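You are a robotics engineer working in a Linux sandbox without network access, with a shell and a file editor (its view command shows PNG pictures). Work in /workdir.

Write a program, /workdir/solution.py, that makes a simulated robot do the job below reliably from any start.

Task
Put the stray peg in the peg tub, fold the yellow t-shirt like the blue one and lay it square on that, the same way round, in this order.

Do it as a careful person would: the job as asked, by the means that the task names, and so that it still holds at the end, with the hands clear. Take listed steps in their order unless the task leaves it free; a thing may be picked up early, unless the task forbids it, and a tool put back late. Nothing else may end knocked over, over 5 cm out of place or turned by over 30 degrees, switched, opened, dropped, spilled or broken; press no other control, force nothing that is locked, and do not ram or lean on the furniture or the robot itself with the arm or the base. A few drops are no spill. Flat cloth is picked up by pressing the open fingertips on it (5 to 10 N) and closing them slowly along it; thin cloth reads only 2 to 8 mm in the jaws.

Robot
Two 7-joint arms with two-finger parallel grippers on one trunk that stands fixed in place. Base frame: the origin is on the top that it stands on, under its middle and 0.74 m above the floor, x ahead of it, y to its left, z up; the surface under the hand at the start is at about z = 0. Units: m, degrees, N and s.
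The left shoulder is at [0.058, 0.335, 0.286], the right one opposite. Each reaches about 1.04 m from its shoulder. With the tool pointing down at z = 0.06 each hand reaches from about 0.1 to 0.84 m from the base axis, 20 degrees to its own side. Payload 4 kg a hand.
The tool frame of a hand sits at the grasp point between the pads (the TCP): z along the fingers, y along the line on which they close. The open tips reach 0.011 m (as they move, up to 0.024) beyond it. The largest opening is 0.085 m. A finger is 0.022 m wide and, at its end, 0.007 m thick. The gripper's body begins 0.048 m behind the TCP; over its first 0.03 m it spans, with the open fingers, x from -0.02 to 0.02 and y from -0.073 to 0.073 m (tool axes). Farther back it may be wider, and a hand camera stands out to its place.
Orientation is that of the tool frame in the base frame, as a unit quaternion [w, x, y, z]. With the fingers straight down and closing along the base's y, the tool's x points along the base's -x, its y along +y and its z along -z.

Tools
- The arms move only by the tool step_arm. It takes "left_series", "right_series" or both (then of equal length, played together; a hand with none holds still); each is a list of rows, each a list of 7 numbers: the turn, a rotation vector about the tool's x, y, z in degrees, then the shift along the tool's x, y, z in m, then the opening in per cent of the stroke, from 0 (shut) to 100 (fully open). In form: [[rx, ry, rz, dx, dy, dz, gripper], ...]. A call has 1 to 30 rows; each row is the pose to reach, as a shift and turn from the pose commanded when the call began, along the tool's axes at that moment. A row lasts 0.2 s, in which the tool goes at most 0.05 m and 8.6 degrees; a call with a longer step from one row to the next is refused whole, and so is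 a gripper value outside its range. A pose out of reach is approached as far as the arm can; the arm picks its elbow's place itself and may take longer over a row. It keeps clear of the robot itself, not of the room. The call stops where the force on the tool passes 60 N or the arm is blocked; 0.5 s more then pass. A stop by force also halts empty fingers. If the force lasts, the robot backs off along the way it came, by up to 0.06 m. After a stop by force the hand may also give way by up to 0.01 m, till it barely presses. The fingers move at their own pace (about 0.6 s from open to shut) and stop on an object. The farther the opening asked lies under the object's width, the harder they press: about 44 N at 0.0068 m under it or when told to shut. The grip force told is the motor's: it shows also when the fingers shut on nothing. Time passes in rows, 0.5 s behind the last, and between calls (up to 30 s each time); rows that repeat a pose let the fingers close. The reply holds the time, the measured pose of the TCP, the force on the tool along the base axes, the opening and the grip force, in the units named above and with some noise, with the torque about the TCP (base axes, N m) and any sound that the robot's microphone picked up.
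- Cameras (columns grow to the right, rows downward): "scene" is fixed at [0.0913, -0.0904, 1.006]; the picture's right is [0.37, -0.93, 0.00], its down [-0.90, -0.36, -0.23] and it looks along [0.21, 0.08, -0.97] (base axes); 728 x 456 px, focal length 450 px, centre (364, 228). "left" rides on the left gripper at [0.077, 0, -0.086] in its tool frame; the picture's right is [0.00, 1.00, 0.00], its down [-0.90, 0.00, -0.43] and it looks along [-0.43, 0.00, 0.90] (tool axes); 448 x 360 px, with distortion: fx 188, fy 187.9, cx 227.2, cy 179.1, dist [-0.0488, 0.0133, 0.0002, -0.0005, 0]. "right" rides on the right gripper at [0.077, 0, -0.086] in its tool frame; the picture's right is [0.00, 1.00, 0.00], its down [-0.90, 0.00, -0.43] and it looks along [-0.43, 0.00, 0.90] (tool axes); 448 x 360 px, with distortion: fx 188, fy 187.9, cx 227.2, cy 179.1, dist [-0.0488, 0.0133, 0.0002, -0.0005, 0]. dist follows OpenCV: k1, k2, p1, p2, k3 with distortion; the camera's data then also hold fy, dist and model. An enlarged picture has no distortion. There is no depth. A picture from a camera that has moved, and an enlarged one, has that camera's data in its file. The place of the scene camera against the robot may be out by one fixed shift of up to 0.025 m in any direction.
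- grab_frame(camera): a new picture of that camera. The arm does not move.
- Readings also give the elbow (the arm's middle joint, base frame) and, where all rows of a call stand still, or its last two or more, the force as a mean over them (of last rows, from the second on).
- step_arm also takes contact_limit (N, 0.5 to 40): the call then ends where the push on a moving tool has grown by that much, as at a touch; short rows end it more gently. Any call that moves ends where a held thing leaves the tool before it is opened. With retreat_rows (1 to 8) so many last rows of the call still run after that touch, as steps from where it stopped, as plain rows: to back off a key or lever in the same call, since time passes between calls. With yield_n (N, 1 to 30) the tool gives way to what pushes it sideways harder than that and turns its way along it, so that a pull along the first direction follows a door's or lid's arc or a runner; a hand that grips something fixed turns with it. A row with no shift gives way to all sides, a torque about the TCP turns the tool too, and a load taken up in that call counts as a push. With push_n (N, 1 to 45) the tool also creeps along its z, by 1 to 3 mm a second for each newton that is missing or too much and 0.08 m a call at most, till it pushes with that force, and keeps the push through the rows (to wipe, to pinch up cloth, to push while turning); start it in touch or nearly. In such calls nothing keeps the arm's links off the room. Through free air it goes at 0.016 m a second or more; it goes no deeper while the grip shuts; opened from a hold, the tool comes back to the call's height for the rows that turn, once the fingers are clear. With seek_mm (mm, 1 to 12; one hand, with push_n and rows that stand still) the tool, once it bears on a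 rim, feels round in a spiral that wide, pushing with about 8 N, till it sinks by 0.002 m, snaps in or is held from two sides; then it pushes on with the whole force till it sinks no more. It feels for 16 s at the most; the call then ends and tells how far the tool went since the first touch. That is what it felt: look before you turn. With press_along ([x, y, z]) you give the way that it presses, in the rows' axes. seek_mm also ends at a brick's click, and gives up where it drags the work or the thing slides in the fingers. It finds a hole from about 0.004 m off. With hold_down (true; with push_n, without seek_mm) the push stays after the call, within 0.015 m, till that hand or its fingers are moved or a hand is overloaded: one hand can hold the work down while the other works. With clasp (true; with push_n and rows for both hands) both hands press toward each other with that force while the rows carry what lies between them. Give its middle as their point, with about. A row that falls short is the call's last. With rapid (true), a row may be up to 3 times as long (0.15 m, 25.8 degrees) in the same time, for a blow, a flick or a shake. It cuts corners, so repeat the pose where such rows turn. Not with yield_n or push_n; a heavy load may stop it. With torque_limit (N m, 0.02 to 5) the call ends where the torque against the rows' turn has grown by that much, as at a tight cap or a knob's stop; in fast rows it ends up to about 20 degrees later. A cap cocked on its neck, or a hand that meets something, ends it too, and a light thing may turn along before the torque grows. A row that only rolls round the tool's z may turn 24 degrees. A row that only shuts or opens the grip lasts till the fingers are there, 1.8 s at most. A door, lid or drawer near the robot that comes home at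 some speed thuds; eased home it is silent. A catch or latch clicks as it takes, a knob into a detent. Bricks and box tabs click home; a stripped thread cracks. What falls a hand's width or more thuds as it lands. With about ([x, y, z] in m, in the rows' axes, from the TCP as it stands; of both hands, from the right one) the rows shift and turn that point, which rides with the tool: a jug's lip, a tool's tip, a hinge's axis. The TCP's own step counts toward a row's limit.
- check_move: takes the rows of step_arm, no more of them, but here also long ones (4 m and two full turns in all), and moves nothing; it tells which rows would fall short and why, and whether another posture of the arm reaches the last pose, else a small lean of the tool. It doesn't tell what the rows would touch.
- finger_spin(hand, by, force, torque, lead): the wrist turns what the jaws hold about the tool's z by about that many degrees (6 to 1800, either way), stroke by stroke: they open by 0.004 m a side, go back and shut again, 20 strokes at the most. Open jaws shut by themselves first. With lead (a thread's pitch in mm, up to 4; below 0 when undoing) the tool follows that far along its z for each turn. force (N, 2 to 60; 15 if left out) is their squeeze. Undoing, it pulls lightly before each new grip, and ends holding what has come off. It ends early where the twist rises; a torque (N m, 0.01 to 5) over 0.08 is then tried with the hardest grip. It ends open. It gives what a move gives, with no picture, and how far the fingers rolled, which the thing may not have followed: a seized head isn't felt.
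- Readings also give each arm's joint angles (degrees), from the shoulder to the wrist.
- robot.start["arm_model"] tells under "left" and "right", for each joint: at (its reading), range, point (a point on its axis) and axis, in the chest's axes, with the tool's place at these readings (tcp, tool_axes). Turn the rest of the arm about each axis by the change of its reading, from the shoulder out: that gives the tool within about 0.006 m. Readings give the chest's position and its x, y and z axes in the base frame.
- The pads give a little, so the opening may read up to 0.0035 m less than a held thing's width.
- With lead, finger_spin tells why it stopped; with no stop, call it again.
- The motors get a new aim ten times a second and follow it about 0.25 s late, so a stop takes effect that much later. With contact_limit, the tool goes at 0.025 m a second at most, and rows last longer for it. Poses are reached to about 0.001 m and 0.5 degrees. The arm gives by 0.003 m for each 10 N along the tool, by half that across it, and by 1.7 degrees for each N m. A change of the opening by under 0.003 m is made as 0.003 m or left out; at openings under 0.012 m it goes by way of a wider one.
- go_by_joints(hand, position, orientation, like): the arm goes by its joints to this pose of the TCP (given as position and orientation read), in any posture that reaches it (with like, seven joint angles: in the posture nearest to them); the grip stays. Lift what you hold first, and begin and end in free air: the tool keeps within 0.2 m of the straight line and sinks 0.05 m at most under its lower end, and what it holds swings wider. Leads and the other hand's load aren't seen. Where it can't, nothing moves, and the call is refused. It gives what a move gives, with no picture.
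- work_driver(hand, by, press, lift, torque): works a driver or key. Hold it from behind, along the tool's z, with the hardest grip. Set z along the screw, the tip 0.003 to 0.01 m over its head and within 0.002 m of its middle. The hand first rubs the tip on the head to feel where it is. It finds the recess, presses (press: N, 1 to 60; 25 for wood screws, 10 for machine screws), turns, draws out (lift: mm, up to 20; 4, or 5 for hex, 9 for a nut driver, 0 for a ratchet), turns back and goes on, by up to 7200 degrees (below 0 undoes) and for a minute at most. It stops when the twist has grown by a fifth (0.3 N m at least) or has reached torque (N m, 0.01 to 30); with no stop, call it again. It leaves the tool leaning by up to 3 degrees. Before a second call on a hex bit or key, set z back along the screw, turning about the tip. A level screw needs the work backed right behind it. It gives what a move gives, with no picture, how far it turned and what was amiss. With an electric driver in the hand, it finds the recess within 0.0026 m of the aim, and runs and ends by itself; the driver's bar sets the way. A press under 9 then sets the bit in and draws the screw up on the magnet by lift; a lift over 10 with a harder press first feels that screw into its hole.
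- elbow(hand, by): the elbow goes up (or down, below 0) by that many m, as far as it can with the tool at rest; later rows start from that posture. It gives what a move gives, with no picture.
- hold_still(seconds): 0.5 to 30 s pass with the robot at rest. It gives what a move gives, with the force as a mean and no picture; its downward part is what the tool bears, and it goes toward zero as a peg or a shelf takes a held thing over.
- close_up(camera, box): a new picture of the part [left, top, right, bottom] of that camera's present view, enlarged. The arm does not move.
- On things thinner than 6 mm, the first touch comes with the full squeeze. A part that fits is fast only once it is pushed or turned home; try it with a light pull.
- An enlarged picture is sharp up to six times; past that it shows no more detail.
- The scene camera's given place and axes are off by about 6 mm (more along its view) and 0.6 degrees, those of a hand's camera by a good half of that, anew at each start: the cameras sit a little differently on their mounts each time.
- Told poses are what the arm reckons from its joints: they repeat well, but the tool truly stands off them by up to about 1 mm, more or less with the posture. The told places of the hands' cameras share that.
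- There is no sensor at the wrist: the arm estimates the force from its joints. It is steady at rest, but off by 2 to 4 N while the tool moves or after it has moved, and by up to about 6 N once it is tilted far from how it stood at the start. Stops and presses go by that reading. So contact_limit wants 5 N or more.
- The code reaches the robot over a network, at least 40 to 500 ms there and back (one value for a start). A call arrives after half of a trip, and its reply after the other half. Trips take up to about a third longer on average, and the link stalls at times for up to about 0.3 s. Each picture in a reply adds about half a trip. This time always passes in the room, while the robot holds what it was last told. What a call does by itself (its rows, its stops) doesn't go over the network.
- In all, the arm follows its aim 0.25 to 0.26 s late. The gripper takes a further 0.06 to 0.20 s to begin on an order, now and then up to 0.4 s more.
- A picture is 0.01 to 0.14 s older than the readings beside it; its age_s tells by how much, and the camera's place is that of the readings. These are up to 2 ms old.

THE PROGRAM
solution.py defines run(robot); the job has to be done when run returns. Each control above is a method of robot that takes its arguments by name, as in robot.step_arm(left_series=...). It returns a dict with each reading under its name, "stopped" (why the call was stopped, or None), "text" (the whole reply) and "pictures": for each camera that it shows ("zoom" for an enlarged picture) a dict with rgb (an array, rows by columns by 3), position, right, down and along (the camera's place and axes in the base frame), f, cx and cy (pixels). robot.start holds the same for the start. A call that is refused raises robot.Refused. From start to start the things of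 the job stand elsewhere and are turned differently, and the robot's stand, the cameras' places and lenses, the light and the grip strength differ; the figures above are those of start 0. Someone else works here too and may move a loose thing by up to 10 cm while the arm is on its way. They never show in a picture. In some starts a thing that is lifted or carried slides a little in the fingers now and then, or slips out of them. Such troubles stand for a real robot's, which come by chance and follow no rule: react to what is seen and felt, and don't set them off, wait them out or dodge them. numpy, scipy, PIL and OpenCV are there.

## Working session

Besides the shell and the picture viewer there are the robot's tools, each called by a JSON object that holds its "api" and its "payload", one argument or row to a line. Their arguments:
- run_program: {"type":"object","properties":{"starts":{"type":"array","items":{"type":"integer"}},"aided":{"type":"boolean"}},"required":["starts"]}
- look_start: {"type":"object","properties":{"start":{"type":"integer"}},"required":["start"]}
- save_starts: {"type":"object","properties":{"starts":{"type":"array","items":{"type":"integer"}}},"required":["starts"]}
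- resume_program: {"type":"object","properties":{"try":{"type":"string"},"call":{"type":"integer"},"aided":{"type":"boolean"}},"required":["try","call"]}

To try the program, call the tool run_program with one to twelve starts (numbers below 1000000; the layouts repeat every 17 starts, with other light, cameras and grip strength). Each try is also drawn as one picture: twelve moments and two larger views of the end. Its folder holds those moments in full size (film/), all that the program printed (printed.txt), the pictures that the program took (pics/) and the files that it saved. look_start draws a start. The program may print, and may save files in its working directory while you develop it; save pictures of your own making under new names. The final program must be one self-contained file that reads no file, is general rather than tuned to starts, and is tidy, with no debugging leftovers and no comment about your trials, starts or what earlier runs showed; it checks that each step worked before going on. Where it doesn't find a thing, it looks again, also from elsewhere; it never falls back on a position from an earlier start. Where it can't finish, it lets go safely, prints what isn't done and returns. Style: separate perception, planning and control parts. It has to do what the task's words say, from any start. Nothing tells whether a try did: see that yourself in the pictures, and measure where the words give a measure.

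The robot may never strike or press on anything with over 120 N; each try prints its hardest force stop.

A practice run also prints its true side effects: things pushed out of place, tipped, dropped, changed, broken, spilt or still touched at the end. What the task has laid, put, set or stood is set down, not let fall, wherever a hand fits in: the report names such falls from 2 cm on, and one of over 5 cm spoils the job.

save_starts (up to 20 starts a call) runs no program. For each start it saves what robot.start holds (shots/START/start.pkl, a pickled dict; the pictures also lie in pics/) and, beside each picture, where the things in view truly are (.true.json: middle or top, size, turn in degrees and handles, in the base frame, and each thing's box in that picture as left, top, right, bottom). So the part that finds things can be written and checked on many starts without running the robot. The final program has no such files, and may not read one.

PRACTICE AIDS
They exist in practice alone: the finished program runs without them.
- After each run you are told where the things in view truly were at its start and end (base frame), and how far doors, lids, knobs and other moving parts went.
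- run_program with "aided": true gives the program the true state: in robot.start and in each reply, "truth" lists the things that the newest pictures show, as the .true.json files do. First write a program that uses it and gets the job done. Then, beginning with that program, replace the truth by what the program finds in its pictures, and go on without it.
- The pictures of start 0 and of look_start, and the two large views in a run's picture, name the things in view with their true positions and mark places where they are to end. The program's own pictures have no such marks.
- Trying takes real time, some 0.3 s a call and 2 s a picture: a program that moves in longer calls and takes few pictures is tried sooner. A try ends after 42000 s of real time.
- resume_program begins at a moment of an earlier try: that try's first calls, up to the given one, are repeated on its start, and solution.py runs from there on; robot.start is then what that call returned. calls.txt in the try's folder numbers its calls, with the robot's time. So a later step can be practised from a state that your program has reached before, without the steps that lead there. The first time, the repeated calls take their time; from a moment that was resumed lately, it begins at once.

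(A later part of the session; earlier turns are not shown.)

```bash
cd /workdir && cat src/21_spread.py src/22_fold.py
```

```text
# ======================================================================================
# Planning: spreading the shirt
# ======================================================================================

PINCH_GAP, TIP_ON_TABLE = 0.045, 0.0235
HANG_HEIGHT = 0.46


def hanging_length(span):
    """About how far the shirt hangs down from hands that hold it stretched this far apart."""
    return float(np.clip(0.57 - 0.53 * span, 0.3, 0.5))


def footprint(span, sideways):
    """Points that cover the shirt once it is laid, from the hands on."""
    by_hem = abs(span - HEM_WIDTH) < 0.025 and not sideways
    ahead = np.linspace(0, 1, 9)[:, None]
    widths = (span / 2, max(0.15, 0.4 * span), 0.23 if by_hem else 0.16, 0.13)
    across = np.interp(ahead, (0, 0.5, 0.75, 1), widths) * np.linspace(-1, 1, 7)
    long = min(hanging_length(span), 0.27 if sideways else 0.38 if span > 0.27 else 0.33)
    return np.stack(np.broadcast_arrays(ahead * long, across), -1).reshape(-1, 2)


def laying_place(layout, span, hands, sideways):
    """Where the hands end a lay: the frame's direction points from them along the shirt."""
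    angles = (-90, 90) if sideways else np.arange(-35, 36, 5)
    x, y, angle = (g.reshape(-1, 1) for g in np.meshgrid(np.arange(0.11, 0.42, 0.01), np.arange(-0.2, 0.3, 0.01),
                                                          np.radians(angles)))

    def placed(points):
        return np.stack([x + points[:, 0] * np.cos(angle) - points[:, 1] * np.sin(angle),
                         y + points[:, 0] * np.sin(angle) + points[:, 1] * np.cos(angle)], -1)

    cloth, tips = placed(footprint(span, sideways)), placed(np.array([(0, OUTWARD[h] * span / 2) for h in hands]))
    from_shoulders = np.minimum(*(length(tips - SHOULDER[h][:2]) for h in HANDS))
    cost = ((excess(0.05 - layout.from_things(cloth)) ** 2).sum(1) * 900
            + (excess(0.02 - layout.from_robot(cloth)) ** 2).sum(1) * 2000
            + (excess(cloth[..., 0] - layout.edge + 0.05) ** 2).sum(1) * 50
            + excess(0.05 - layout.from_things(tips)).sum(1) * 150
            + excess(0.085 - layout.from_robot(tips)).sum(1) * 150
            + (excess(0.12 - tips[..., 0]) + excess(tips[..., 0] - layout.edge + 0.03)).sum(1) * 60
            + (excess(0.25 - from_shoulders) ** 2).sum(1) * 40
            + 2.5 * angle[:, 0] ** 2 + 2 * np.abs(y[:, 0] - 0.06) - 2 * x[:, 0])
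    best = np.argmin(cost)
    return Frame(vec(x[best, 0], y[best, 0]), float(np.degrees(angle[best, 0])))


def laying_path(layout, place, span, sideways):
    """How far ahead of their end place, and how high, the hands go in a lay. What finds no room is
    let down in a heap: at the free end in a sideways lay, else at the held end."""
    long = hanging_length(span)
    top = min(HANG_HEIGHT + 0.02, long + 0.07)
    if sideways:
        return [(0.2, top), (0.21, 0.36), (0.17, 0.19), (0.05, 0.06), (0, 0.031)]
    room = layout.edge - 0.02 - place.origin[0]
    start = min(long + 0.07, max(room, long + 0.02) if span > 0.27 else max(room, 0.36))
    rest = max(0.0, long + 0.04 - start)
    return [(start, top), (start, long + 0.03), (0.55 * start, 0.6 * long + rest / 2), (0.05, 0.06 + rest), (0, 0.031)]


def can_pinch(layout, spot):
    """Whether the open fingers fit there, on the table and clear of other things."""
    tips = spot.xy + np.outer((-1, 1), spot.inward) * PINCH_GAP / 2
    return layout.from_things(tips).min() > 0.016 and layout.from_robot(tips).min() > 0.03


@dataclass
class Pinch(Pose):
    """The pose of a pinch, and the direction from it into the cloth."""
    inward: np.ndarray


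def pinch_poses(hand, spot, gap=PINCH_GAP):
    ways = grasp_poses(hand, at(spot.xy, TIP_ON_TABLE), bearing(spot.inward), gap)
    return [(cost, Pinch(q.p, q.side, q.lean, q.gap, spot.inward)) for cost, q in ways]


@dataclass
class Hold:
    """Poses in which both hands pinch, and how far the line between them then has to turn."""
    pinches: dict
    turn: float
    cost: float
    kind: str = "corners"


@dataclass
class Laid:
    """How the shirt was last laid down: where, from what kind of hold, and how often in a row."""
    place: Frame = None
    kind: str = None
    times: int = 0


def plan_hold(left, right):
    """How the hands pinch their spots so that they can then be lifted side by side."""
    turn = wrap(90 - bearing(left.xy - right.xy))
    span = length(left.xy - right.xy)
    holds = []
    for pair in itertools.product(pinch_poses("left", left), pinch_poses("right", right)):
        poses = {h: way[1] for h, way in zip(HANDS, pair)}
        hung = {h: Pose(vec(0.4, 0.08 + OUTWARD[h] * span / 2, 0.2), q.side + turn, vec(0, 0), 0) for h, q in poses.items()}
        cost = (sum(way[0] for way in pair) + 5 * (crowding(poses) + crowding(hung)) + (turn / 105) ** 4
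                + sum(excess(abs(q.side + 20 * OUTWARD[h]) - 120) / 60 for h, q in hung.items()))
        holds.append(Hold(poses, turn, float(cost)))
    return min(holds, key=lambda hold: hold.cost)


def easier_hold(a, b):
    return min(plan_hold(a, b), plan_hold(b, a), key=lambda hold: hold.cost)


def hem_holds(hem, face_up):
    """The hold at the hem after which the shirt lies face down; else one to turn it half way there."""
    left, right = hem[::-1] if face_up else hem
    return [replace(plan_hold(left, right), kind="hem"), replace(plan_hold(right, left), kind="turn")]


def corner_holds(spots, relief, laid):
    """Holds at pairs of corners, those that promise to open the shirt most first."""
    def merit(a, b):
        span = length(a.xy - b.xy)
        beyond = ((relief.points - a.xy) @ left_of(b.xy - a.xy) > 0).mean()
        again = laid.place is not None and laid.place.local([a.xy, b.xy])[:, 0].max() < 0.13
        return (a.merit + b.merit + 0.5 * min(a.merit, b.merit) + 2 * min(span, 0.3) + span - 10 * excess(0.16 - span)
                - 1.5 * min(beyond, 1 - beyond) - 2 * again)

    pairs = sorted(itertools.combinations(spots, 2), key=lambda pair: -merit(*pair))[:8]
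    holds = [(easier_hold(*pair), merit(*pair)) for pair in pairs]
    return [hold for hold, _ in sorted(holds, key=lambda option: 0.3 * option[0].cost - option[1])]


def spreading_holds(layout, seen, laid):
    """The holds worth trying, best first. A hold at the hem leaves the shirt flat; one at the sleeves
    squares its front with its back and bares the hem; any other opens it up."""
    def usable(pair):
        return pair is not None and all(can_pinch(layout, spot) for spot in pair)

    hem, face_up = seen.hem, seen.face_up
    if laid.kind == "turn":
        ends = [spot_near(seen.spots, laid.place.world((0, OUTWARD[h] * HEM_WIDTH / 2)), 0.05) for h in HANDS]
        hem, face_up = ends if all(ends) else hem, True
    tries = 2 if seen.fit.misfit < 0.009 else 1
    if usable(hem) and not (laid.kind == "hem" and laid.times >= tries):
        yield from (hold for hold in hem_holds(hem, face_up) if hold.cost < 4)
    sleeves = seen.landmarks("sleeve", 0.08) if seen.fit.misfit < 0.013 else None
    if usable(sleeves) and laid.kind != "sleeves":
        yield from (replace(hold, kind="sleeves") for hold in [easier_hold(*sleeves)] if hold.cost < 4)
    yield from corner_holds([s for s in seen.corners if can_pinch(layout, s)], seen.relief, laid)


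# ======================================================================================
# Planning: folding and stacking
# ======================================================================================

ASIDE = {"left": Pose(vec(0.42, 0.5, 0.42), 0.0, vec(0, 0), STROKE),
         "right": Pose(vec(0.5, -0.22, 0.38), 0.0, vec(0, 0), STROKE)}


@dataclass
class Move:
    """Pinches, the poses through which each hand then goes, and the way it strokes on letting go."""
    pinches: dict
    path: list
    sweep: np.ndarray
    cost: float


def arch(start, end, rise, last):
    """Points of a low arch from a pinch on the table to the height last."""
    t = np.linspace(0.2, 1, 5)[:, None]
    ahead = (t + (1 - np.cos(np.pi * t)) / 2) / 2
    return np.c_[start + (end - start) * ahead, TIP_ON_TABLE + (last - TIP_ON_TABLE) * t + rise * np.sin(np.pi * t)]


def side_folds(layout, seen, frame, sign, half, level, pull):
    """One-handed moves, best first, that turn in one side (sign 1 for the left) along the line half
    from the middle. They take it by its outermost point near the place level along it; pull tells
    how much nearness counts."""
    inward = -sign * frame.axes[1]
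    along, across = frame.local(seen.relief.outline).T
    ranked = np.argsort(pull * np.abs(along - level) - sign * across)[:60]
    spots = (Spot(seen.relief.outline[k] + 0.007 * inward, inward) for k in ranked)
    spot = next((s for s in spots if can_pinch(layout, s) and s.xy[0] < layout.edge - 0.012), None)
    out = 0.0 if spot is None else sign * frame.local(spot.xy)[1] - half
    if out < 0.02:
        return []
    points = arch(spot.xy, spot.xy + 2 * out * inward, min(0.06, 0.7 * out), 0.033 + 0.1 * out)
    moves = []
    for hand in HANDS:
        for cost, pinch in pinch_poses(hand, spot):
            path = [{hand: Pose(p, pinch.side, easy_lean(hand, p), 0)} for p in points]
            aside = {OTHER[hand]: ASIDE[OTHER[hand]]}
            cost += 3 * (awkwardness(hand, path[-1][hand]) + crowding({hand: pinch, **aside}))
            cost += abs(pinch.side - neutral_side(hand, pinch.p, pinch.lean)) / 500 + length(spot.xy - SHOULDER[hand][:2]) / 2
            moves.append(Move({hand: pinch}, path, 0.012 * inward, float(cost)))
    return sorted(moves, key=lambda move: move.cost)


def two_handed(spots, route, sweep, gap=0.05):
    """Moves, best first, in which both hands pinch their spots and then follow a route. The route
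    gives for each waypoint the hands' places, how far they have turned, and the lean they prefer."""
    moves = []
    for signs in itertools.product((1, -1), repeat=2):
        sides = {h: bearing(spots[h].inward) + 90 * s for h, s in zip(HANDS, signs)}
        planned = [paired({h: Pose(places[h], sides[h] + turn, lean, 0) for h in HANDS}) for places, turn, lean in route]
        pinches = {}
        for hand, spot in spots.items():
            needed = np.mean([poses[hand].lean @ heading(poses[hand].side) for poses, _ in planned[len(route) // 2:]])
            lean = np.clip(0.7 * needed, -28, 28) * heading(sides[hand])
            pinches[hand] = Pinch(at(spot.xy, TIP_ON_TABLE), sides[hand], lean, gap, spot.inward)
        pinches, cost = paired(pinches, pinching=True)
        cost += max(c for _, c in planned) + np.mean([c for _, c in planned])
        moves.append(Move(pinches, [poses for poses, _ in planned], sweep, cost))
    return sorted(moves, key=lambda move: move.cost)


def cross_folds(strip, long):
    """Moves that bring the strip's hem up its back, so that it ends as long as asked."""
    collar = strip.points[:, 0].max()
    hem = np.median([strip.ends(across)[0] for across in (-0.05, 0, 0.05)])
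    edges, middle = strip.edges(hem + 0.01, hem + 0.05), strip.edges(-0.2, -0.04).mean()
    goal = max(collar, hem + SHIRT_LENGTH - 0.01) - SHIRT_LENGTH + 2 * (SHIRT_LENGTH - long) - 0.03
    spots, arches = {}, {}
    for hand, edge in zip(HANDS, edges):
        across = edge - 0.018 * OUTWARD[hand]
        start = strip.world((strip.ends(across)[0] + 0.01, across))
        spots[hand] = Spot(start, heading(strip.angle - 15 * OUTWARD[hand]))
        arches[hand] = arch(start, strip.world((goal, across + middle - edges.mean())), 0.115, 0.055)
    route = [({h: arches[h][k] for h in HANDS}, 0, vec(0, 0)) for k in range(5)]
    return two_handed(spots, route, 0.01 * strip.axes[0])


def carries(packet, pile):
    """Moves that lift the folded shirt by its fold and lay it, turned face up, on the pile."""
    collar, fold = packet.points[:, 0].max(), packet.points[:, 0].min()
    long, middle = collar - fold, packet.edges(fold, collar).mean()
    across = dict(zip(HANDS, packet.edges(fold, fold + 0.04) + (-0.015, 0.015)))
    pinched = max(packet.ends(v)[0] for v in across.values()) + 0.012
    spots = {h: Spot(packet.world((pinched, v)), packet.axes[0]) for h, v in across.items()}
    hanging = pile.top + long + 0.045
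    end = long / 2 - (pinched - fold)

    def waypoint(frame, along, z, lean, shift=0.0):
        places = {h: at(frame.world((along, v - shift)), z) for h, v in across.items()}
        return places, wrap(frame.angle - packet.angle), -lean * frame.axes[0]

    best = []
    for start in -long / 2 + vec(-0.008, 0.004, 0.016):
        between = Frame((packet.world((pinched + 0.1, 0)) + pile.world((start + 0.08, 0))) / 2,
                        packet.angle + wrap(pile.angle - packet.angle) / 2)
        route = [waypoint(packet, pinched + 0.03, 0.12, 0), waypoint(packet, pinched + 0.12, long + 0.03, 0),
                 waypoint(packet, pinched + 0.11, hanging, 5), waypoint(between, 0, hanging, 15, middle)]
        route += [waypoint(pile, along, z, 22, middle) for along, z in (
            (start, hanging), (start, hanging - 0.025), (start + 0.4 * long, hanging - 0.025 - 0.4 * long),
            (end - 0.03, pile.top + 0.06), (end, pile.top + 0.036))]
        best = two_handed(spots, route, 0.012 * pile.axes[0])
        if best[0].cost < 4.5:
            break
    return best
```

```bash
cd /workdir && cat src/30_control.py src/31_eyes.py src/40_job.py
```

```text
# ======================================================================================
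# Control
# ======================================================================================

@dataclass
class To:
    """A waypoint; what is left out stays as it is. Without a lean, the hand leans as near to the
    wish as its arm allows. It takes at least so many rows of at most that step to get there."""
    p: np.ndarray = None
    side: float = None
    lean: np.ndarray = None
    gap: float = None
    wish: tuple = (0, 0)
    rows: int = 1
    step: float = None

    def after(self, hand, pose):
        lean = self.lean
        if lean is None:
            lean = pose.lean if self.p is None else easy_lean(hand, self.p, self.wish)
        return Pose(pose.p if self.p is None else self.p, pose.side if self.side is None else self.side,
                    np.array(lean, float), pose.gap if self.gap is None else self.gap)


def to(pose, **how):
    return To(p=pose.p, side=pose.side, lean=pose.lean, gap=pose.gap, **how)


def joined(stages):
    """One set of ways from several that follow each other."""
    return {hand: [w for stage in stages for w in stage[hand]] for hand in stages[0]}


class Arms:
    """Moves both hands through waypoints given in the base frame."""

    def __init__(self, robot):
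        self.robot = robot
        self.state = robot.hold_still(seconds=0.5)
        self.aim = {h: self.measured(h, self.gap(h) if self.gap(h) > 0.015 else 0.0) for h in HANDS}

    def position(self, hand):
        return np.array(self.state[hand + "_position"])

    def gap(self, hand):
        return self.state[hand + "_finger_gap"]

    def force(self, hand):
        return np.array(self.state[hand + "_contact_force"])

    def measured(self, hand, gap):
        rotation = Rotation.from_quat(np.roll(self.state[hand + "_orientation"], -1))
        fingers = rotation.apply([0, 0, 1.0])
        lean = unit(fingers[:2]) * np.degrees(np.arccos(np.clip(-fingers[2], -1, 1)))
        side = bearing((tilt(lean).inv() * rotation).apply([1.0, 0, 0]))
        roll = -OUTWARD[hand] * self.state[hand + "_joint angles"][6]
        about = neutral_side(hand, self.position(hand), lean) + roll
        return Pose(self.position(hand), about + wrap(side - about), lean, gap)

    @staticmethod
    def between(hand, start, end):
        """Close poses along the straight way, leaning more where the arm would else be cramped."""
        poses = [start.toward(end, t) for t in np.linspace(0, 1, 11)]
        allowed = 0.5 + max(arm_strain(hand, q.p, q.lean) for q in (start, end))
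        return [q if arm_strain(hand, q.p, q.lean) <= allowed else replace(q, lean=easy_lean(hand, q.p, q.lean))
                for q in poses]

    def rows(self, ways, fast):
        """The poses, row by row, that take the hands through their waypoints in step."""
        rows = {h: [self.aim[h]] for h in ways}
        for stage in itertools.zip_longest(*ways.values(), fillvalue=To()):
            lines = {h: self.between(h, rows[h][-1], w.after(h, rows[h][-1])) for h, w in zip(ways, stage)}
            needs = [[max(np.hypot(b.side - a.side, length(b.lean - a.lean)) / (22 if fast else 7.5),
                          length(b.p - a.p) / (w.step or (0.12 if fast else 0.045)), w.rows / 10)
                      for a, b in zip(line, line[1:])] for line, w in zip(lines.values(), stage)]
            passed = np.r_[0, np.cumsum(np.max(needs, 0))]
            marks = np.interp(np.linspace(0, passed[-1], int(np.ceil(passed[-1] - 1e-6)) + 1)[1:], passed, range(11))
            for h, line in lines.items():
                rows[h] += [line[k].toward(line[k + 1], mark - k) for mark in marks for k in [min(int(mark), 9)]]
        return {h: poses[1:] for h, poses in rows.items()}

    def series(self, rows):
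        """Rows of poses as the steps from the present aim that the robot takes."""
        out = {}
        for hand, poses in rows.items():
            origin, back = self.aim[hand].p, self.aim[hand].rotation.inv()
            out[hand + "_series"] = [[*(back * q.rotation).as_rotvec(degrees=True).tolist(),
                                      *back.apply(q.p - origin).tolist(),
                                      float(min(100, 100 * q.gap / STROKE))] for q in poses]
        return out

    def move(self, ways, fast=False, **options):
        """Take each hand of ways through its waypoints; tell whether all were reached."""
        rows = self.rows(ways, fast)
        if fast:
            options["rapid"] = True
        for first in range(0, len(next(iter(rows.values()))), 30):
            part = {h: poses[first:first + 30] for h, poses in rows.items()}
            self.state = self.robot.step_arm(**self.series(part), **options)
            short = bool(self.state["stopped"]) or "out of reach" in self.state["text"]
            for h, poses in part.items():
                self.aim[h] = self.measured(h, poses[-1].gap) if short else poses[-1]
            note(self, list(part))  # DBG
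            if short:
                return False
        return True

    def travel(self, ways):
        """Move fast through free air, one hand after the other where the arms would else meet."""
        def room(order):
            now, least = dict(self.aim), 0.03
            for part in order:
                for poses in zip(*self.rows(part, False).values()):
                    now.update(zip(part, poses))
                    least = min(least, room_between(now))
            return round(float(least), 3)

        orders = [[ways]] + [[{h: ways[h]} for h in hands] for hands in itertools.permutations(ways)]
        if len(max(orders, key=room)) > 1: log('  in turn', [room(o) for o in orders])  # DBG
        return all(self.move(part, fast=True) for part in max(orders, key=room))

    def reaches(self, ways):
        """Whether the robot finds every waypoint in reach; nothing moves."""
        rows = self.rows(ways, True)
        stride = -(-len(next(iter(rows.values()))) // 30)
        try:
            reply = self.robot.check_move(**self.series({h: r[::-stride][::-1] for h, r in rows.items()}))
        except self.robot.Refused:
            return True
        if "fall short" in reply["text"]: log('  check:', reply['text'][:200])  # DBG
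        return "fall short" not in reply["text"]

    def straighten(self, hand):
        """Bring an elbow that has swung aside back over the line from the shoulder to the wrist."""
        joints = self.state[hand + "_joint angles"]
        if abs(joints[2]) < 20:
            return
        aim = self.aim[hand]
        try:
            self.state = self.robot.go_by_joints(
                hand=hand, position=aim.p.tolist(), orientation=np.roll(aim.rotation.as_quat(), 1).tolist(),
                like=[joints[0] - joints[2], joints[1], 0.0, joints[3], 0.0, joints[5], joints[6]])
        except self.robot.Refused as refusal:  # DBG
            log('refused', refusal); return  # DBG
        except self.robot.Refused:
            return
        self.aim[hand] = self.measured(hand, aim.gap)
        log('  straighten', hand, joints, self.state[hand + "_joint angles"]); note(self, [hand])  # DBG


class Eyes:
    """Takes pictures with the hands' cameras and corrects them."""

    def __init__(self, robot):
        self.robot = robot
        self.mounting = {h: np.zeros(6) for h in HANDS}
        self.gains = {h: np.ones(3) for h in HANDS}

    def adjusted(self, view):
        return view.corrected(self.mounting).balanced(self.gains[view.hand])

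    def whole(self, hand):
        return View.of(hand, self.robot.grab_frame(camera=hand)["pictures"][hand])

    def close_ups(self, whole, points, zoom=2.4):
        """Enlarged pictures that together show the points."""
        size = vec(*whole.rgb.shape[1::-1])
        pixels = whole.project(points)
        low, high = np.clip([pixels.min(0) - 6, pixels.max(0) + 6], 0, size)
        counts = np.clip(np.ceil((high - low) * zoom / size), 1, 2).astype(int)
        tile = np.maximum((high - low) / counts + 8, size / 5)
        views = []
        for index in np.ndindex(*counts):
            corner = np.clip(low + (high - low) * (np.array(index) + 0.5) / counts - tile / 2, 0, size - tile)
            box = [int(v) for v in (*corner, *(corner + tile))]
            views.append(View.of(whole.hand, self.robot.close_up(camera=whole.hand, box=box)["pictures"]["zoom"]))
        return views

    def plate(self, views, grid):
        return Plate.of([self.adjusted(v) for v in views], grid)


# ======================================================================================
# The job
# ======================================================================================

WHOLE_TABLE = Grid.over((0.0, -0.8), (0.8, 0.9), 0.003)
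LOOK_SPACING = 0.15


class Job:
    def __init__(self, robot):
        self.arms, self.eyes = Arms(robot), Eyes(robot)
        self.start_views = [View.of(h, robot.start["pictures"][h]) for h in HANDS]
        self.layout = None
        self.shirt_place = vec(0.38, 0.1)
        self.floor = np.zeros(3)
        self.laid = Laid()
        self.missed = []

    # ---- looking ---------------------------------------------------------------------

    def rise(self):
        """Take hands that are near the table up, and away from the robot."""
        low = [h for h, aim in self.arms.aim.items() if aim.p[2] < 0.15]
        if low:
            self.arms.travel({h: [To(p=vec(max(aim.p[0], 0.2), aim.p[1], 0.17), wish=aim.lean)]
                              for h, aim in self.arms.aim.items() if h in low})

    def watch(self, spot):
        """Hold both cameras side by side, facing a spot; returns their whole views."""
        self.rise()
        middle = vec(np.clip(spot[0] - 0.02, 0.33, 0.48), np.clip(spot[1], 0.06, 0.3))
        lean, height = (np.interp(spot[0], (0.24, 0.38), ends) for ends in ((-10, 8), (0.42, 0.5)))
        self.arms.travel({h: [To(p=at(middle + vec(0, OUTWARD[h] * LOOK_SPACING), height), side=0, wish=(lean, 0)),
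                              To(gap=STROKE, rows=2)] for h in HANDS})
        for hand in HANDS:
            self.arms.straighten(hand)
        return [self.eyes.whole(h) for h in HANDS]

    def shirt_close_ups(self, view, zoom=2.4):
        shirt = WHOLE_TABLE.points()[shirt_mask(self.eyes.plate([view], WHOLE_TABLE))]
        return self.eyes.close_ups(view, shirt, zoom) if len(shirt) else []

    def survey(self):
        """Calibrate the cameras, and find the table's edges, the tub and the pile."""
        arms, eyes = self.arms, self.eyes
        arms.move({h: [To(p=vec(0.4, 0.1 + 0.19 * OUTWARD[h], 0.42), side=90 * np.sign(arms.aim[h].side),
                          gap=STROKE), To()] for h in HANDS}, fast=True)
        views = [eyes.whole(h) for h in HANDS]
        close = [c for v in views for c in self.shirt_close_ups(v, 1)]
        views += self.watch((0.42, 0.1))
        close += [c for v in views[2:] for c in self.shirt_close_ups(v, 1)]
        views += self.start_views
        dump('calib', (views, close))  # DBG
        eyes.gains = {h: colour_gains([eyes.plate([v], WHOLE_TABLE) for v in views if v.hand == h]) for h in HANDS}
        eyes.mounting = calibrate([v.balanced(eyes.gains[v.hand]) for v in views + close],
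                                  Grid.over((0.1, -0.35), (0.66, 0.65), 0.0015))
        plates = [eyes.plate([v], WHOLE_TABLE) for v in views]
        self.layout = Layout(table_top(plates), None, None)
        self.note_things(plates)
        for spot in ((0.35, 0.0), (0.35, 0.3), (0.5, 0.0), (0.5, 0.3)):
            if self.layout.tub is None or self.layout.pile is None:
                self.note_things([eyes.plate([v], WHOLE_TABLE) for v in self.watch(spot)])
        if self.layout.tub is None or self.layout.pile is None:
            raise Failure("the tub or the pile was not found")
        log('layout', self.layout)  # DBG

    def note_things(self, plates):
        """Bring the places of the tub and the pile up to date, each from the best view of it."""
        for name, find in (("tub", find_tub), ("pile", find_pile)):
            known = getattr(self.layout, name)
            found = [(length(box.origin - p.eye[:2]), k, box) for k, p in enumerate(plates)
                     for box in [find(p, self.layout.table)]
                     if box is not None and (known is None or (box.size > known.size - 0.012).all())]
            if found:
                setattr(self.layout, name, min(found)[2])

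    def plate_near(self, hand, spot, reach=0.16):
        """A fine top view round a spot, from where the hand is."""
        grid = Grid.over(spot - reach, spot + reach, 0.001)
        return self.eyes.plate([self.eyes.whole(hand)], grid)

    # ---- the peg ---------------------------------------------------------------------

    def search_peg(self, tried):
        """The peg's box where it lies about, or None if it has been tried with and is in the tub."""
        fine = Grid.over((0.0, -0.6), (0.7, 0.7), 0.0015)
        for spot in ((0.25, 0.0), (0.45, 0.0), (0.25, 0.3)):
            views = self.watch(spot)
            self.note_things([self.eyes.plate([v], WHOLE_TABLE) for v in views])
            for view in views[::-1]:
                below = np.array([(x, view.position[1] + y, 0) for x in (0.04, 0.66) for y in (-0.35, 0.2)])
                plate = self.eyes.plate([view] + self.eyes.close_ups(view, below, 1.6), fine)
                peg = find_peg(plate, self.layout.table)
                if peg is not None or (tried and peg_in_tub(plate, self.layout.tub)):
                    return peg
        raise Failure("the peg was not found")

    def handiest(self, hand, p, closing, gap):
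        """The easier of the two poses at p in which a hand closes along a bearing."""
        side = self.arms.aim[hand].side
        return min(grasp_poses(hand, p, closing, gap), key=lambda way: way[0] + abs(way[1].side - side) / 500)[1]

    def pick_peg(self, hand, peg):
        """Go over the peg, aim anew till it lies where it was seen, and take it; tell if it is held."""
        arms = self.arms
        for _ in range(4):
            grasp = self.handiest(hand, at(peg.origin, 0.026), peg.angle + 90, 0.034)
            log('peg', peg, grasp, awkwardness(hand, grasp))  # DBG
            over = grasp.p - 0.135 * finger_axis(grasp.lean)
            arms.travel({hand: [To(p=over, side=grasp.side, wish=grasp.lean, gap=0.05), To()],
                         OTHER[hand]: [to(ASIDE[OTHER[hand]])]})
            aimed, peg = peg, find_peg(self.plate_near(hand, peg.origin), self.layout.table)
            if peg is None:
                return False
            if length(peg.origin - aimed.origin) < 0.012 and abs(wrap(2 * (peg.angle - aimed.angle))) < 16:
                break
        else:
            return False
        slant = abs(finger_axis(grasp.lean)[:2] @ heading(peg.angle + 90))
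        place = at(peg.origin, 0.026 + slant * grasp.gap / 4)
        side = grasp.side + wrap(2 * (peg.angle - grasp.side)) / 2
        return arms.move({hand: [To(p=place - 0.05 * finger_axis(grasp.lean), side=side, lean=grasp.lean, gap=grasp.gap, rows=3),
                                 To(p=place, lean=grasp.lean, rows=3), To(gap=0, rows=4)]}) and self.holds_peg(hand)

    def holds_peg(self, hand):
        return 0.005 < self.arms.gap(hand) < 0.025

    def set_peg_in_tub(self, hand):
        """Carry the held peg, level as it lay, over the tub's middle and lower it till it touches."""
        arms = self.arms
        grasp, tub = arms.aim[hand], self.layout.tub
        height = grasp.p[2]
        if not arms.move({hand: [To(p=at(grasp.p, 0.11), wish=grasp.lean)]}):
            return
        for _ in range(4):
            side = self.handiest(hand, at(tub.origin, height), tub.angle + 90, 0.0).side
            lean = easy_lean(hand, at(tub.origin, height), Frame(vec(0, 0), side - grasp.side).world(grasp.lean))
            if not arms.move({hand: [To(p=at(tub.origin, 0.13), side=side, wish=lean), To()]}):
                return
            aimed, tub = tub, find_tub_below(self.plate_near(hand, tub.origin, 0.22), tub)
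            log('tub', tub)  # DBG
            if tub is None:
                tub = self.look_for_tub(hand, aimed)
            elif length(tub.origin - aimed.origin) < 0.012 and abs(wrap(2 * (tub.angle - aimed.angle))) < 24:
                break
        self.layout.tub = tub
        if self.holds_peg(hand) and arms.move({hand: [To(p=at(tub.origin, height + 0.016), lean=lean)]}):
            arms.move({hand: [To(p=at(tub.origin, height - 0.002), lean=lean, rows=4)]}, contact_limit=6)
            arms.move({hand: [To(p=arms.aim[hand].p + vec(0, 0, 0.001), lean=lean, gap=0.028, rows=3),
                              To(p=at(tub.origin, 0.1), lean=lean), To(p=at(tub.origin, 0.22), wish=lean)]})

    def look_for_tub(self, hand, tub):
        """Look from higher up for a tub that is no longer where it was."""
        self.arms.move({hand: [To(p=at(tub.origin, 0.36)), To()]})
        return find_tub(self.eyes.plate([self.eyes.whole(hand)], WHOLE_TABLE), self.layout.table) or tub

    def stow_peg(self):
        for attempt in range(6):
            peg = self.search_peg(attempt > 0)
            if peg is None:
                return
            hand = "right" if peg.origin[1] + self.layout.tub.origin[1] < 0.3 else "left"
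            held = self.pick_peg(hand, peg)
            if held:
                self.set_peg_in_tub(hand)
            self.let_go(hand)
            if held and peg_in_tub(self.plate_near(hand, self.layout.tub.origin), self.layout.tub):
                return
        raise Failure("the peg could not be put in the tub")

    def let_go(self, hand):
        """Open a hand, having first lowered to the table whatever it still holds."""
        aim = self.arms.aim[hand]
        if aim.gap == 0:
            if self.arms.gap(hand) > 0.0008 and aim.p[2] > 0.035:
                self.arms.move({hand: [To(p=at(aim.p, 0.08), wish=aim.lean)]})
                self.arms.move({hand: [To(p=at(aim.p, 0.028), wish=aim.lean)]}, contact_limit=6)
            self.arms.move({hand: [To(gap=0.028, rows=3)]})
```

```bash
cd /workdir && cat src/41_cloth.py; cat dev/ed.py; cat dev/t13.py
```

```text
    # ---- handling cloth --------------------------------------------------------------

    def look_at_shirt(self):
        """See how the shirt lies, from a place where both cameras see all of it."""
        eyes = self.eyes
        for turn, spot in enumerate((None, None, None, (0.36, 0.3), (0.48, 0.0), None)):
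            views = self.watch(self.shirt_place if spot is None else spot)
            wide = [eyes.plate([v], WHOLE_TABLE) for v in views]
            self.note_things(wide)
            masks = [shirt_mask(p) for p in wide]
            if (masks[0] & masks[1]).sum() * WHOLE_TABLE.cell ** 2 < 0.008:
                continue
            places = WHOLE_TABLE.cells[masks[0] | masks[1]]
            self.shirt_place = (places.min(0) + places.max(0)) / 2
            cut = np.logical_or(*(m & ~morph(p.seen, cv2.MORPH_ERODE, 2) for p, m in zip(wide, masks)))
            if cut.any() and turn < 2:
                self.shirt_place += 0.05 * unit(WHOLE_TABLE.cells[cut].mean(0) - self.shirt_place)
                continue
            grid = Grid.over(places.min(0) - 0.03, places.max(0) + 0.03, 0.00125)
            plates = [eyes.plate([v] + eyes.close_ups(v, WHOLE_TABLE.points()[m]), grid) for v, m in zip(views, masks)]
            relief = relief_of(plates, [shirt_mask(p) for p in plates], 0.105)
            if relief.area > 0.085:
                self.floor = lowest_plane(relief)
            relief = levelled(relief, self.floor, (plates[0].eye + plates[1].eye) / 2)
            snapshot(self, plates, relief)  # DBG
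            return Sighting(relief)
        raise Failure("the yellow shirt was not found")

    def holding(self):
        return [h for h in HANDS if self.arms.aim[h].gap == 0 and self.arms.gap(h) > 0.0007]

    def approach(self, pinches):
        """Waypoints to just over the pinches; a hand without one stands aside."""
        return {h: [To(p=pinches[h].p - 0.06 * finger_axis(pinches[h].lean), side=pinches[h].side,
                       lean=pinches[h].lean, gap=pinches[h].gap)] if h in pinches else [to(ASIDE[h])]
                for h in HANDS}

    def descent(self, pinches):
        """Waypoints that set the open fingertips on the cloth and close them along the table."""
        ways = {}
        for hand, q in pinches.items():
            slant = abs(finger_axis(q.lean)[:2] @ heading(q.side + 90))
            p = q.p + vec(0, 0, slant * q.gap / 4)
            ways[hand] = [To(p=p - 0.012 * finger_axis(q.lean), lean=q.lean, rows=2), To(p=p, lean=q.lean, rows=2),
                          To(p=q.p + vec(0, 0, 0.002), lean=q.lean, gap=0, rows=5)]
        return ways

    def can_reach(self, pinches):
        return self.arms.reaches({h: w + [To(p=pinches[h].p, lean=pinches[h].lean)] * (h in pinches)
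                                  for h, w in self.approach(pinches).items()})

    def pinch(self, pinches):
        """Pinch the cloth, farther in with a hand that misses it; tell whether every hand has it."""
        if not (self.arms.travel(self.approach(pinches)) and self.arms.move(self.descent(pinches))):
            return False
        again = {h: replace(q, p=q.p + at(0.013 * q.inward, 0)) for h, q in pinches.items() if h not in self.holding()}
        if again:
            log('MISSED', list(again))  # DBG
            lift = {h: [To(p=pinches[h].p - 0.03 * finger_axis(q.lean), lean=q.lean, rows=2),
                        To(p=q.p - 0.04 * finger_axis(q.lean), lean=q.lean, gap=q.gap, rows=4)] for h, q in again.items()}
            self.arms.move(joined([lift, self.descent(again)]))
        return set(self.holding()) == set(pinches)

    def release(self, sweep=(0, 0)):
        """Open the closed hands, stroke the cloth that stands up in them down by sweep, and rise."""
        ways = {}
        for hand, aim in self.arms.aim.items():
            if aim.gap == 0:
                swept = aim.p + at(sweep, 0.002)
                ways[hand] = [To(p=aim.p + vec(0, 0, 0.002), lean=aim.lean, gap=0.022, rows=3),
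                              To(p=swept, lean=aim.lean, step=0.015), To(p=swept + vec(0, 0, 0.06), lean=aim.lean)]
        if ways:
            self.arms.move(ways, fast=True)

    def abreast(self, middle, angle, span, z, sides, **how):
        """One waypoint for each hand of sides: span apart, across the direction angle."""
        ways = {}
        for hand, side in sides.items():
            p = at(middle + heading(angle + 90) * OUTWARD[hand] * span / 2, z)
            neutral = neutral_side(hand, p, vec(0, 0))
            ways[hand] = [To(p=p, side=np.clip(side + angle, neutral - 140, neutral + 140), **how)]
        return ways

    def hang_up(self, hold):
        """Lift the pinched shirt and turn it to hang across the table; returns the hands' sides."""
        ends = np.array([hold.pinches[h].p[:2] for h in HANDS])
        span, goal = length(ends[0] - ends[1]), self.hanging_place()
        sides = {h: hold.pinches[h].side + hold.turn for h in HANDS}
        stages = [self.abreast(ends.mean(0) + (goal - ends.mean(0)) * t ** 1.3, -hold.turn * (1 - t), span * 0.97,
                               TIP_ON_TABLE + (HANG_HEIGHT - TIP_ON_TABLE) * t ** 0.8, sides, step=0.05)
                  for t in (0.1, 0.3, 0.55, 0.8, 1)]
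        self.arms.move(joined(stages))
        return sides

    def hanging_place(self):
        between = (self.layout.tub.origin[1] + self.layout.pile.origin[1]) / 2
        return vec(min(0.42, self.layout.edge - 0.1), np.clip(between, 0.03, 0.14))

    def span(self):
        return float(length(self.arms.position("left") - self.arms.position("right")))

    def stretch(self, sides):
        """Draw the hands apart till the cloth between them is taut."""
        self.arms.move(self.abreast(self.hanging_place(), 0, 0.52, HANG_HEIGHT, sides, step=0.015), contact_limit=6)

    def lay(self, place, span, sides, sideways):
        """Lay the hanging shirt so that its lower end trails."""
        path = laying_path(self.layout, place, span, sideways)
        start, now = place.world((path[0][0], 0)), np.mean([self.arms.aim[h].p[:2] for h in sides], 0)
        stages = [self.abreast(now + (start - now) * t, place.angle * t, span, path[0][1], sides)
                  for t in (np.linspace(0, 1, 4)[1:] if sideways else [1])]
        stages += [self.abreast(place.world((ahead, 0)), place.angle, span, z, sides, rows=3 if k == 0 else 2)
                   for k, (ahead, z) in enumerate(path[1:])]
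        self.shirt_place = place.world((min(path[0][0], hanging_length(span)) / 2, 0))
        return self.arms.move(joined(stages))

    def put_down(self, sides, kind="corners"):
        """Lay the shirt down from whichever hands hold it, and let go."""
        for _ in range(3):
            hands = self.holding()
            if not hands:
                break
            span = self.span() - 0.012 if len(hands) == 2 else 0.0
            if abs(span - HEM_WIDTH) > 0.05 and kind in ("hem", "turn") or len(hands) == 1:
                kind = "corners"
            if len(hands) == 1:
                self.arms.move({OTHER[hands[0]]: [To(gap=0.03, rows=2), to(ASIDE[OTHER[hands[0]]])]}, fast=True)
            place = laying_place(self.layout, span, hands, kind == "turn")
            log('lay', kind, hands, round(span, 3), place.origin.round(3), round(place.angle))  # DBG
            if self.lay(place, span, {h: sides[h] for h in hands}, kind == "turn") or self.arms.aim[hands[0]].p[2] < 0.07:
                self.laid = Laid(place, kind, 1 + self.laid.times * (kind == self.laid.kind))
                return self.release(-0.025 * heading(place.angle))
        self.laid = Laid()
        self.let_go_of_all()

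    def let_go_of_all(self):
        for hand in HANDS:
            self.let_go(hand)

    def shake_out(self, hold):
        """Pinch, lift, stretch and lay the shirt."""
        if not self.pinch(hold.pinches):
            self.missed += [q.p[:2] for h, q in hold.pinches.items() if h not in self.holding()]
            return self.release()
        self.missed = []
        sides = self.hang_up(hold)
        if len(self.holding()) == 2:
            self.stretch(sides)
        held_snapshot(self)  # DBG
        self.put_down(sides, hold.kind)

    def first_in_reach(self, options):
        """The first hold or move that is in reach and keeps off places where a pinch has just failed."""
        for option in itertools.islice(options, 10):
            if all(length(q.p[:2] - xy) > 0.015 for q in option.pinches.values() for xy in self.missed):
                if self.can_reach(option.pinches):
                    log('PLAN', getattr(option, 'kind', 'move'), {h: (q.p[:2].round(3).tolist(), round(q.side), q.lean.round().tolist()) for h, q in option.pinches.items()}, round(getattr(option, 'turn', 0)), round(option.cost, 2)); dump('hold%02d' % _N[0], option)  # DBG
                    return option
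        return None

    # ---- the shirt -------------------------------------------------------------------

    def spread(self):
        """Work the shirt till it lies flat, face down, its collar away from the robot."""
        for _ in range(16):
            seen = self.look_at_shirt()
            if seen.lies_flat() and not seen.face_up and abs(seen.fit.angle) < 42 and self.laid.kind != "fold":
                return seen
            hold = self.first_in_reach(spreading_holds(self.layout, seen, self.laid))
            if hold is None:
                raise Failure("no corners of the shirt are in reach")
            self.shake_out(hold)
        raise Failure("the shirt could not be spread flat")

    def make(self, moves):
        """Make the first of the moves that is in reach; tell whether the cloth was held throughout."""
        move = self.first_in_reach(moves)
        if move is None:
            return False
        self.laid = Laid(kind="fold")
        if not self.pinch(move.pinches):
            self.release()
            return False
        done = self.arms.move({h: [to(poses[h], step=0.03) for poses in move.path] for h in move.pinches})
        done = done and set(self.holding()) == set(move.pinches)
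        if done or all(self.arms.aim[h].p[2] < 0.16 for h in self.holding()):
            self.release(move.sweep if done else (0, 0))
        else:
            self.bring_back()
        return done

    def bring_back(self):
        """Take a shirt that is left hanging from the hands back to the free part of the table."""
        sides = {h: self.arms.aim[h].side for h in self.holding()}
        self.arms.travel({h: [To(p=aim.p + vec(0.06, 0, 0.1), wish=aim.lean)] for h, aim in self.arms.aim.items()})
        self.put_down(sides)

    def turn_in_sides(self, seen, half):
        """Fold in the sleeves and the sides; returns the strip, or None if it has not come out right."""
        frame = seen.fit
        for sign in (1, -1):
            if not self.make(side_folds(self.layout, seen, frame, sign, half, -0.09, 0.5)):
                return None
        seen = self.look_at_shirt()
        hem = Strip.of(seen.relief, frame).ends(0)[0]
        for sign in (1, -1):
            if not self.make(side_folds(self.layout, seen, frame, sign, half + 0.003, hem + 0.028, 2)):
                return None
        strip = Strip.of(self.look_at_shirt().relief, frame)
        log('STRIP', strip.ends(0, 0.2).round(3), [(strip.edges(x - 0.04, x) * 1000).round().tolist() for x in np.arange(0, -0.4, -0.05)])  # DBG
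        return strip

    def look_at_pile(self):
        """Measure the pile's top shirt closely."""
        for shift in ((0, 0), (-0.06, 0), (0.06, 0)):
            views = self.watch(self.layout.pile.origin + shift)
            self.note_things([self.eyes.plate([v], WHOLE_TABLE) for v in views])
            middle = self.layout.pile.origin
            grid = Grid.over(middle - 0.22, middle + 0.22, 0.00125)
            around = np.array([at(middle + 0.14 * heading(a), 0.04) for a in range(0, 360, 30)])
            pile = measure_pile([self.eyes.plate([v] + self.eyes.close_ups(v, around, 1), grid) for v in views], self.floor)
            log('PILE', pile)  # DBG
            if pile is not None:
                return pile
        raise Failure("the blue shirt was not found")

    def fold_and_stack(self):
        """One go at the shirt; tell whether it ends neatly on the pile."""
        seen = self.spread()
        pile = self.look_at_pile()
        strip = self.turn_in_sides(seen, pile.size[1] / 2)
        if strip is None or not self.make(cross_folds(strip, pile.size[0])):
            return False
        self.shirt_place = strip.world((-0.11, 0))
        packet = Strip.of(self.look_at_shirt().relief, strip)
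        log('PACKET', packet.ends(0, 0.2).round(3), [(packet.edges(x - 0.04, x) * 1000).round().tolist() for x in np.arange(0, -0.25, -0.05)])  # DBG
        pile = self.look_at_pile()
        if not self.make(carries(packet, pile)):
            return False
        self.shirt_place = pile.origin
        final = Strip.of(self.look_at_shirt().relief, pile)
        log('FINAL', final.ends(0, 0.3).round(3), [(final.edges(x - 0.04, x) * 1000).round().tolist() for x in np.arange(0.12, -0.12, -0.05)])  # DBG
        return True
import os; os.chdir('/workdir/src')
def sub(p,a,b):
    s=open(p).read(); assert a in s,(p,a); open(p,'w').write(s.replace(a,b))
def between(p,a,b,new):
    s=open(p).read(); i=s.index(a); j=s.index(b,i+1) if b else len(s); open(p,'w').write(s[:i]+new+s[j:])
def add(p,t): open(p,'a').write(t)
from env import *
import time
VERB[0]=False
for f in sorted(glob.glob('/workdir/runs/025_*/look*.pkl')):
    d=load(f); S=Sighting(d['relief']); t=d['truth']['yellow t-shirt']; tag=f.split('start')[1].replace('/look0','.')[:-4]
    if tag.endswith('.1'): continue
    t0=time.time(); L=Laid()
    if d['laid_at'] and len(d['laid_at'])==2: a,b=d['laid_at']; L=Laid(Frame((a+b)/2,bearing(a-b)-90),'corners',1)
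    H=next(spreading_holds(d['layout'],S,L)); T=np.array(t['own_corners']+[t['neck']])[:,:2]
    print(tag,'FLAT'*int(S.lies_flat()),'hem'*bool(S.hem),'->',H.kind,round(H.turn),round(H.cost,1),[('HHSSN'[e.argmin()]+str(round(e.min()*100))) for q in H.pinches.values() for e in [length(T-q.p[:2])]],'%.1fs'%(time.time()-t0),end=' || ' if tag[-1]!='5' else '\n')
d=load('/workdir/runs/025_start25/look04.pkl'); S=Sighting(d['relief'])
for sg in (1,-1):
    for a in ((-0.09,0.5),(-0.38,2)):
        for m in side_folds(d['layout'],S,S.fit,sg,0.092,*a)[:1]: print(m.pinches,m.cost,list(m.path[-1].values())[0].p)
st=Strip.of(S.relief,S.fit); st.points=st.points[np.abs(st.points[:,1])<0.095]; t0=time.time()
for m in cross_folds(st,0.222): print({h:(q.p.round(3),round(q.side),q.lean.round()) for h,q in m.pinches.items()},m.cost,m.path[-1]['left'].p)
st.points=st.points[st.points[:,0]>-0.22]; print(time.time()-t0)
from layouts import LAY
for i,L in enumerate(LAY):
    t0=time.time(); m=carries(st,Box(vec(*L['pile'][0]),L['pile'][1]-90,vec(.225,.185),.042))[0]
    print(i,round(m.cost,1),[(round(q.side),q.lean.round()) for q in m.pinches.values()],[p['right'].lean.round() for p in m.path[2:]],round(min(room_between(p) for p in m.path),3),'%.1fs'%(time.time()-t0))
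```

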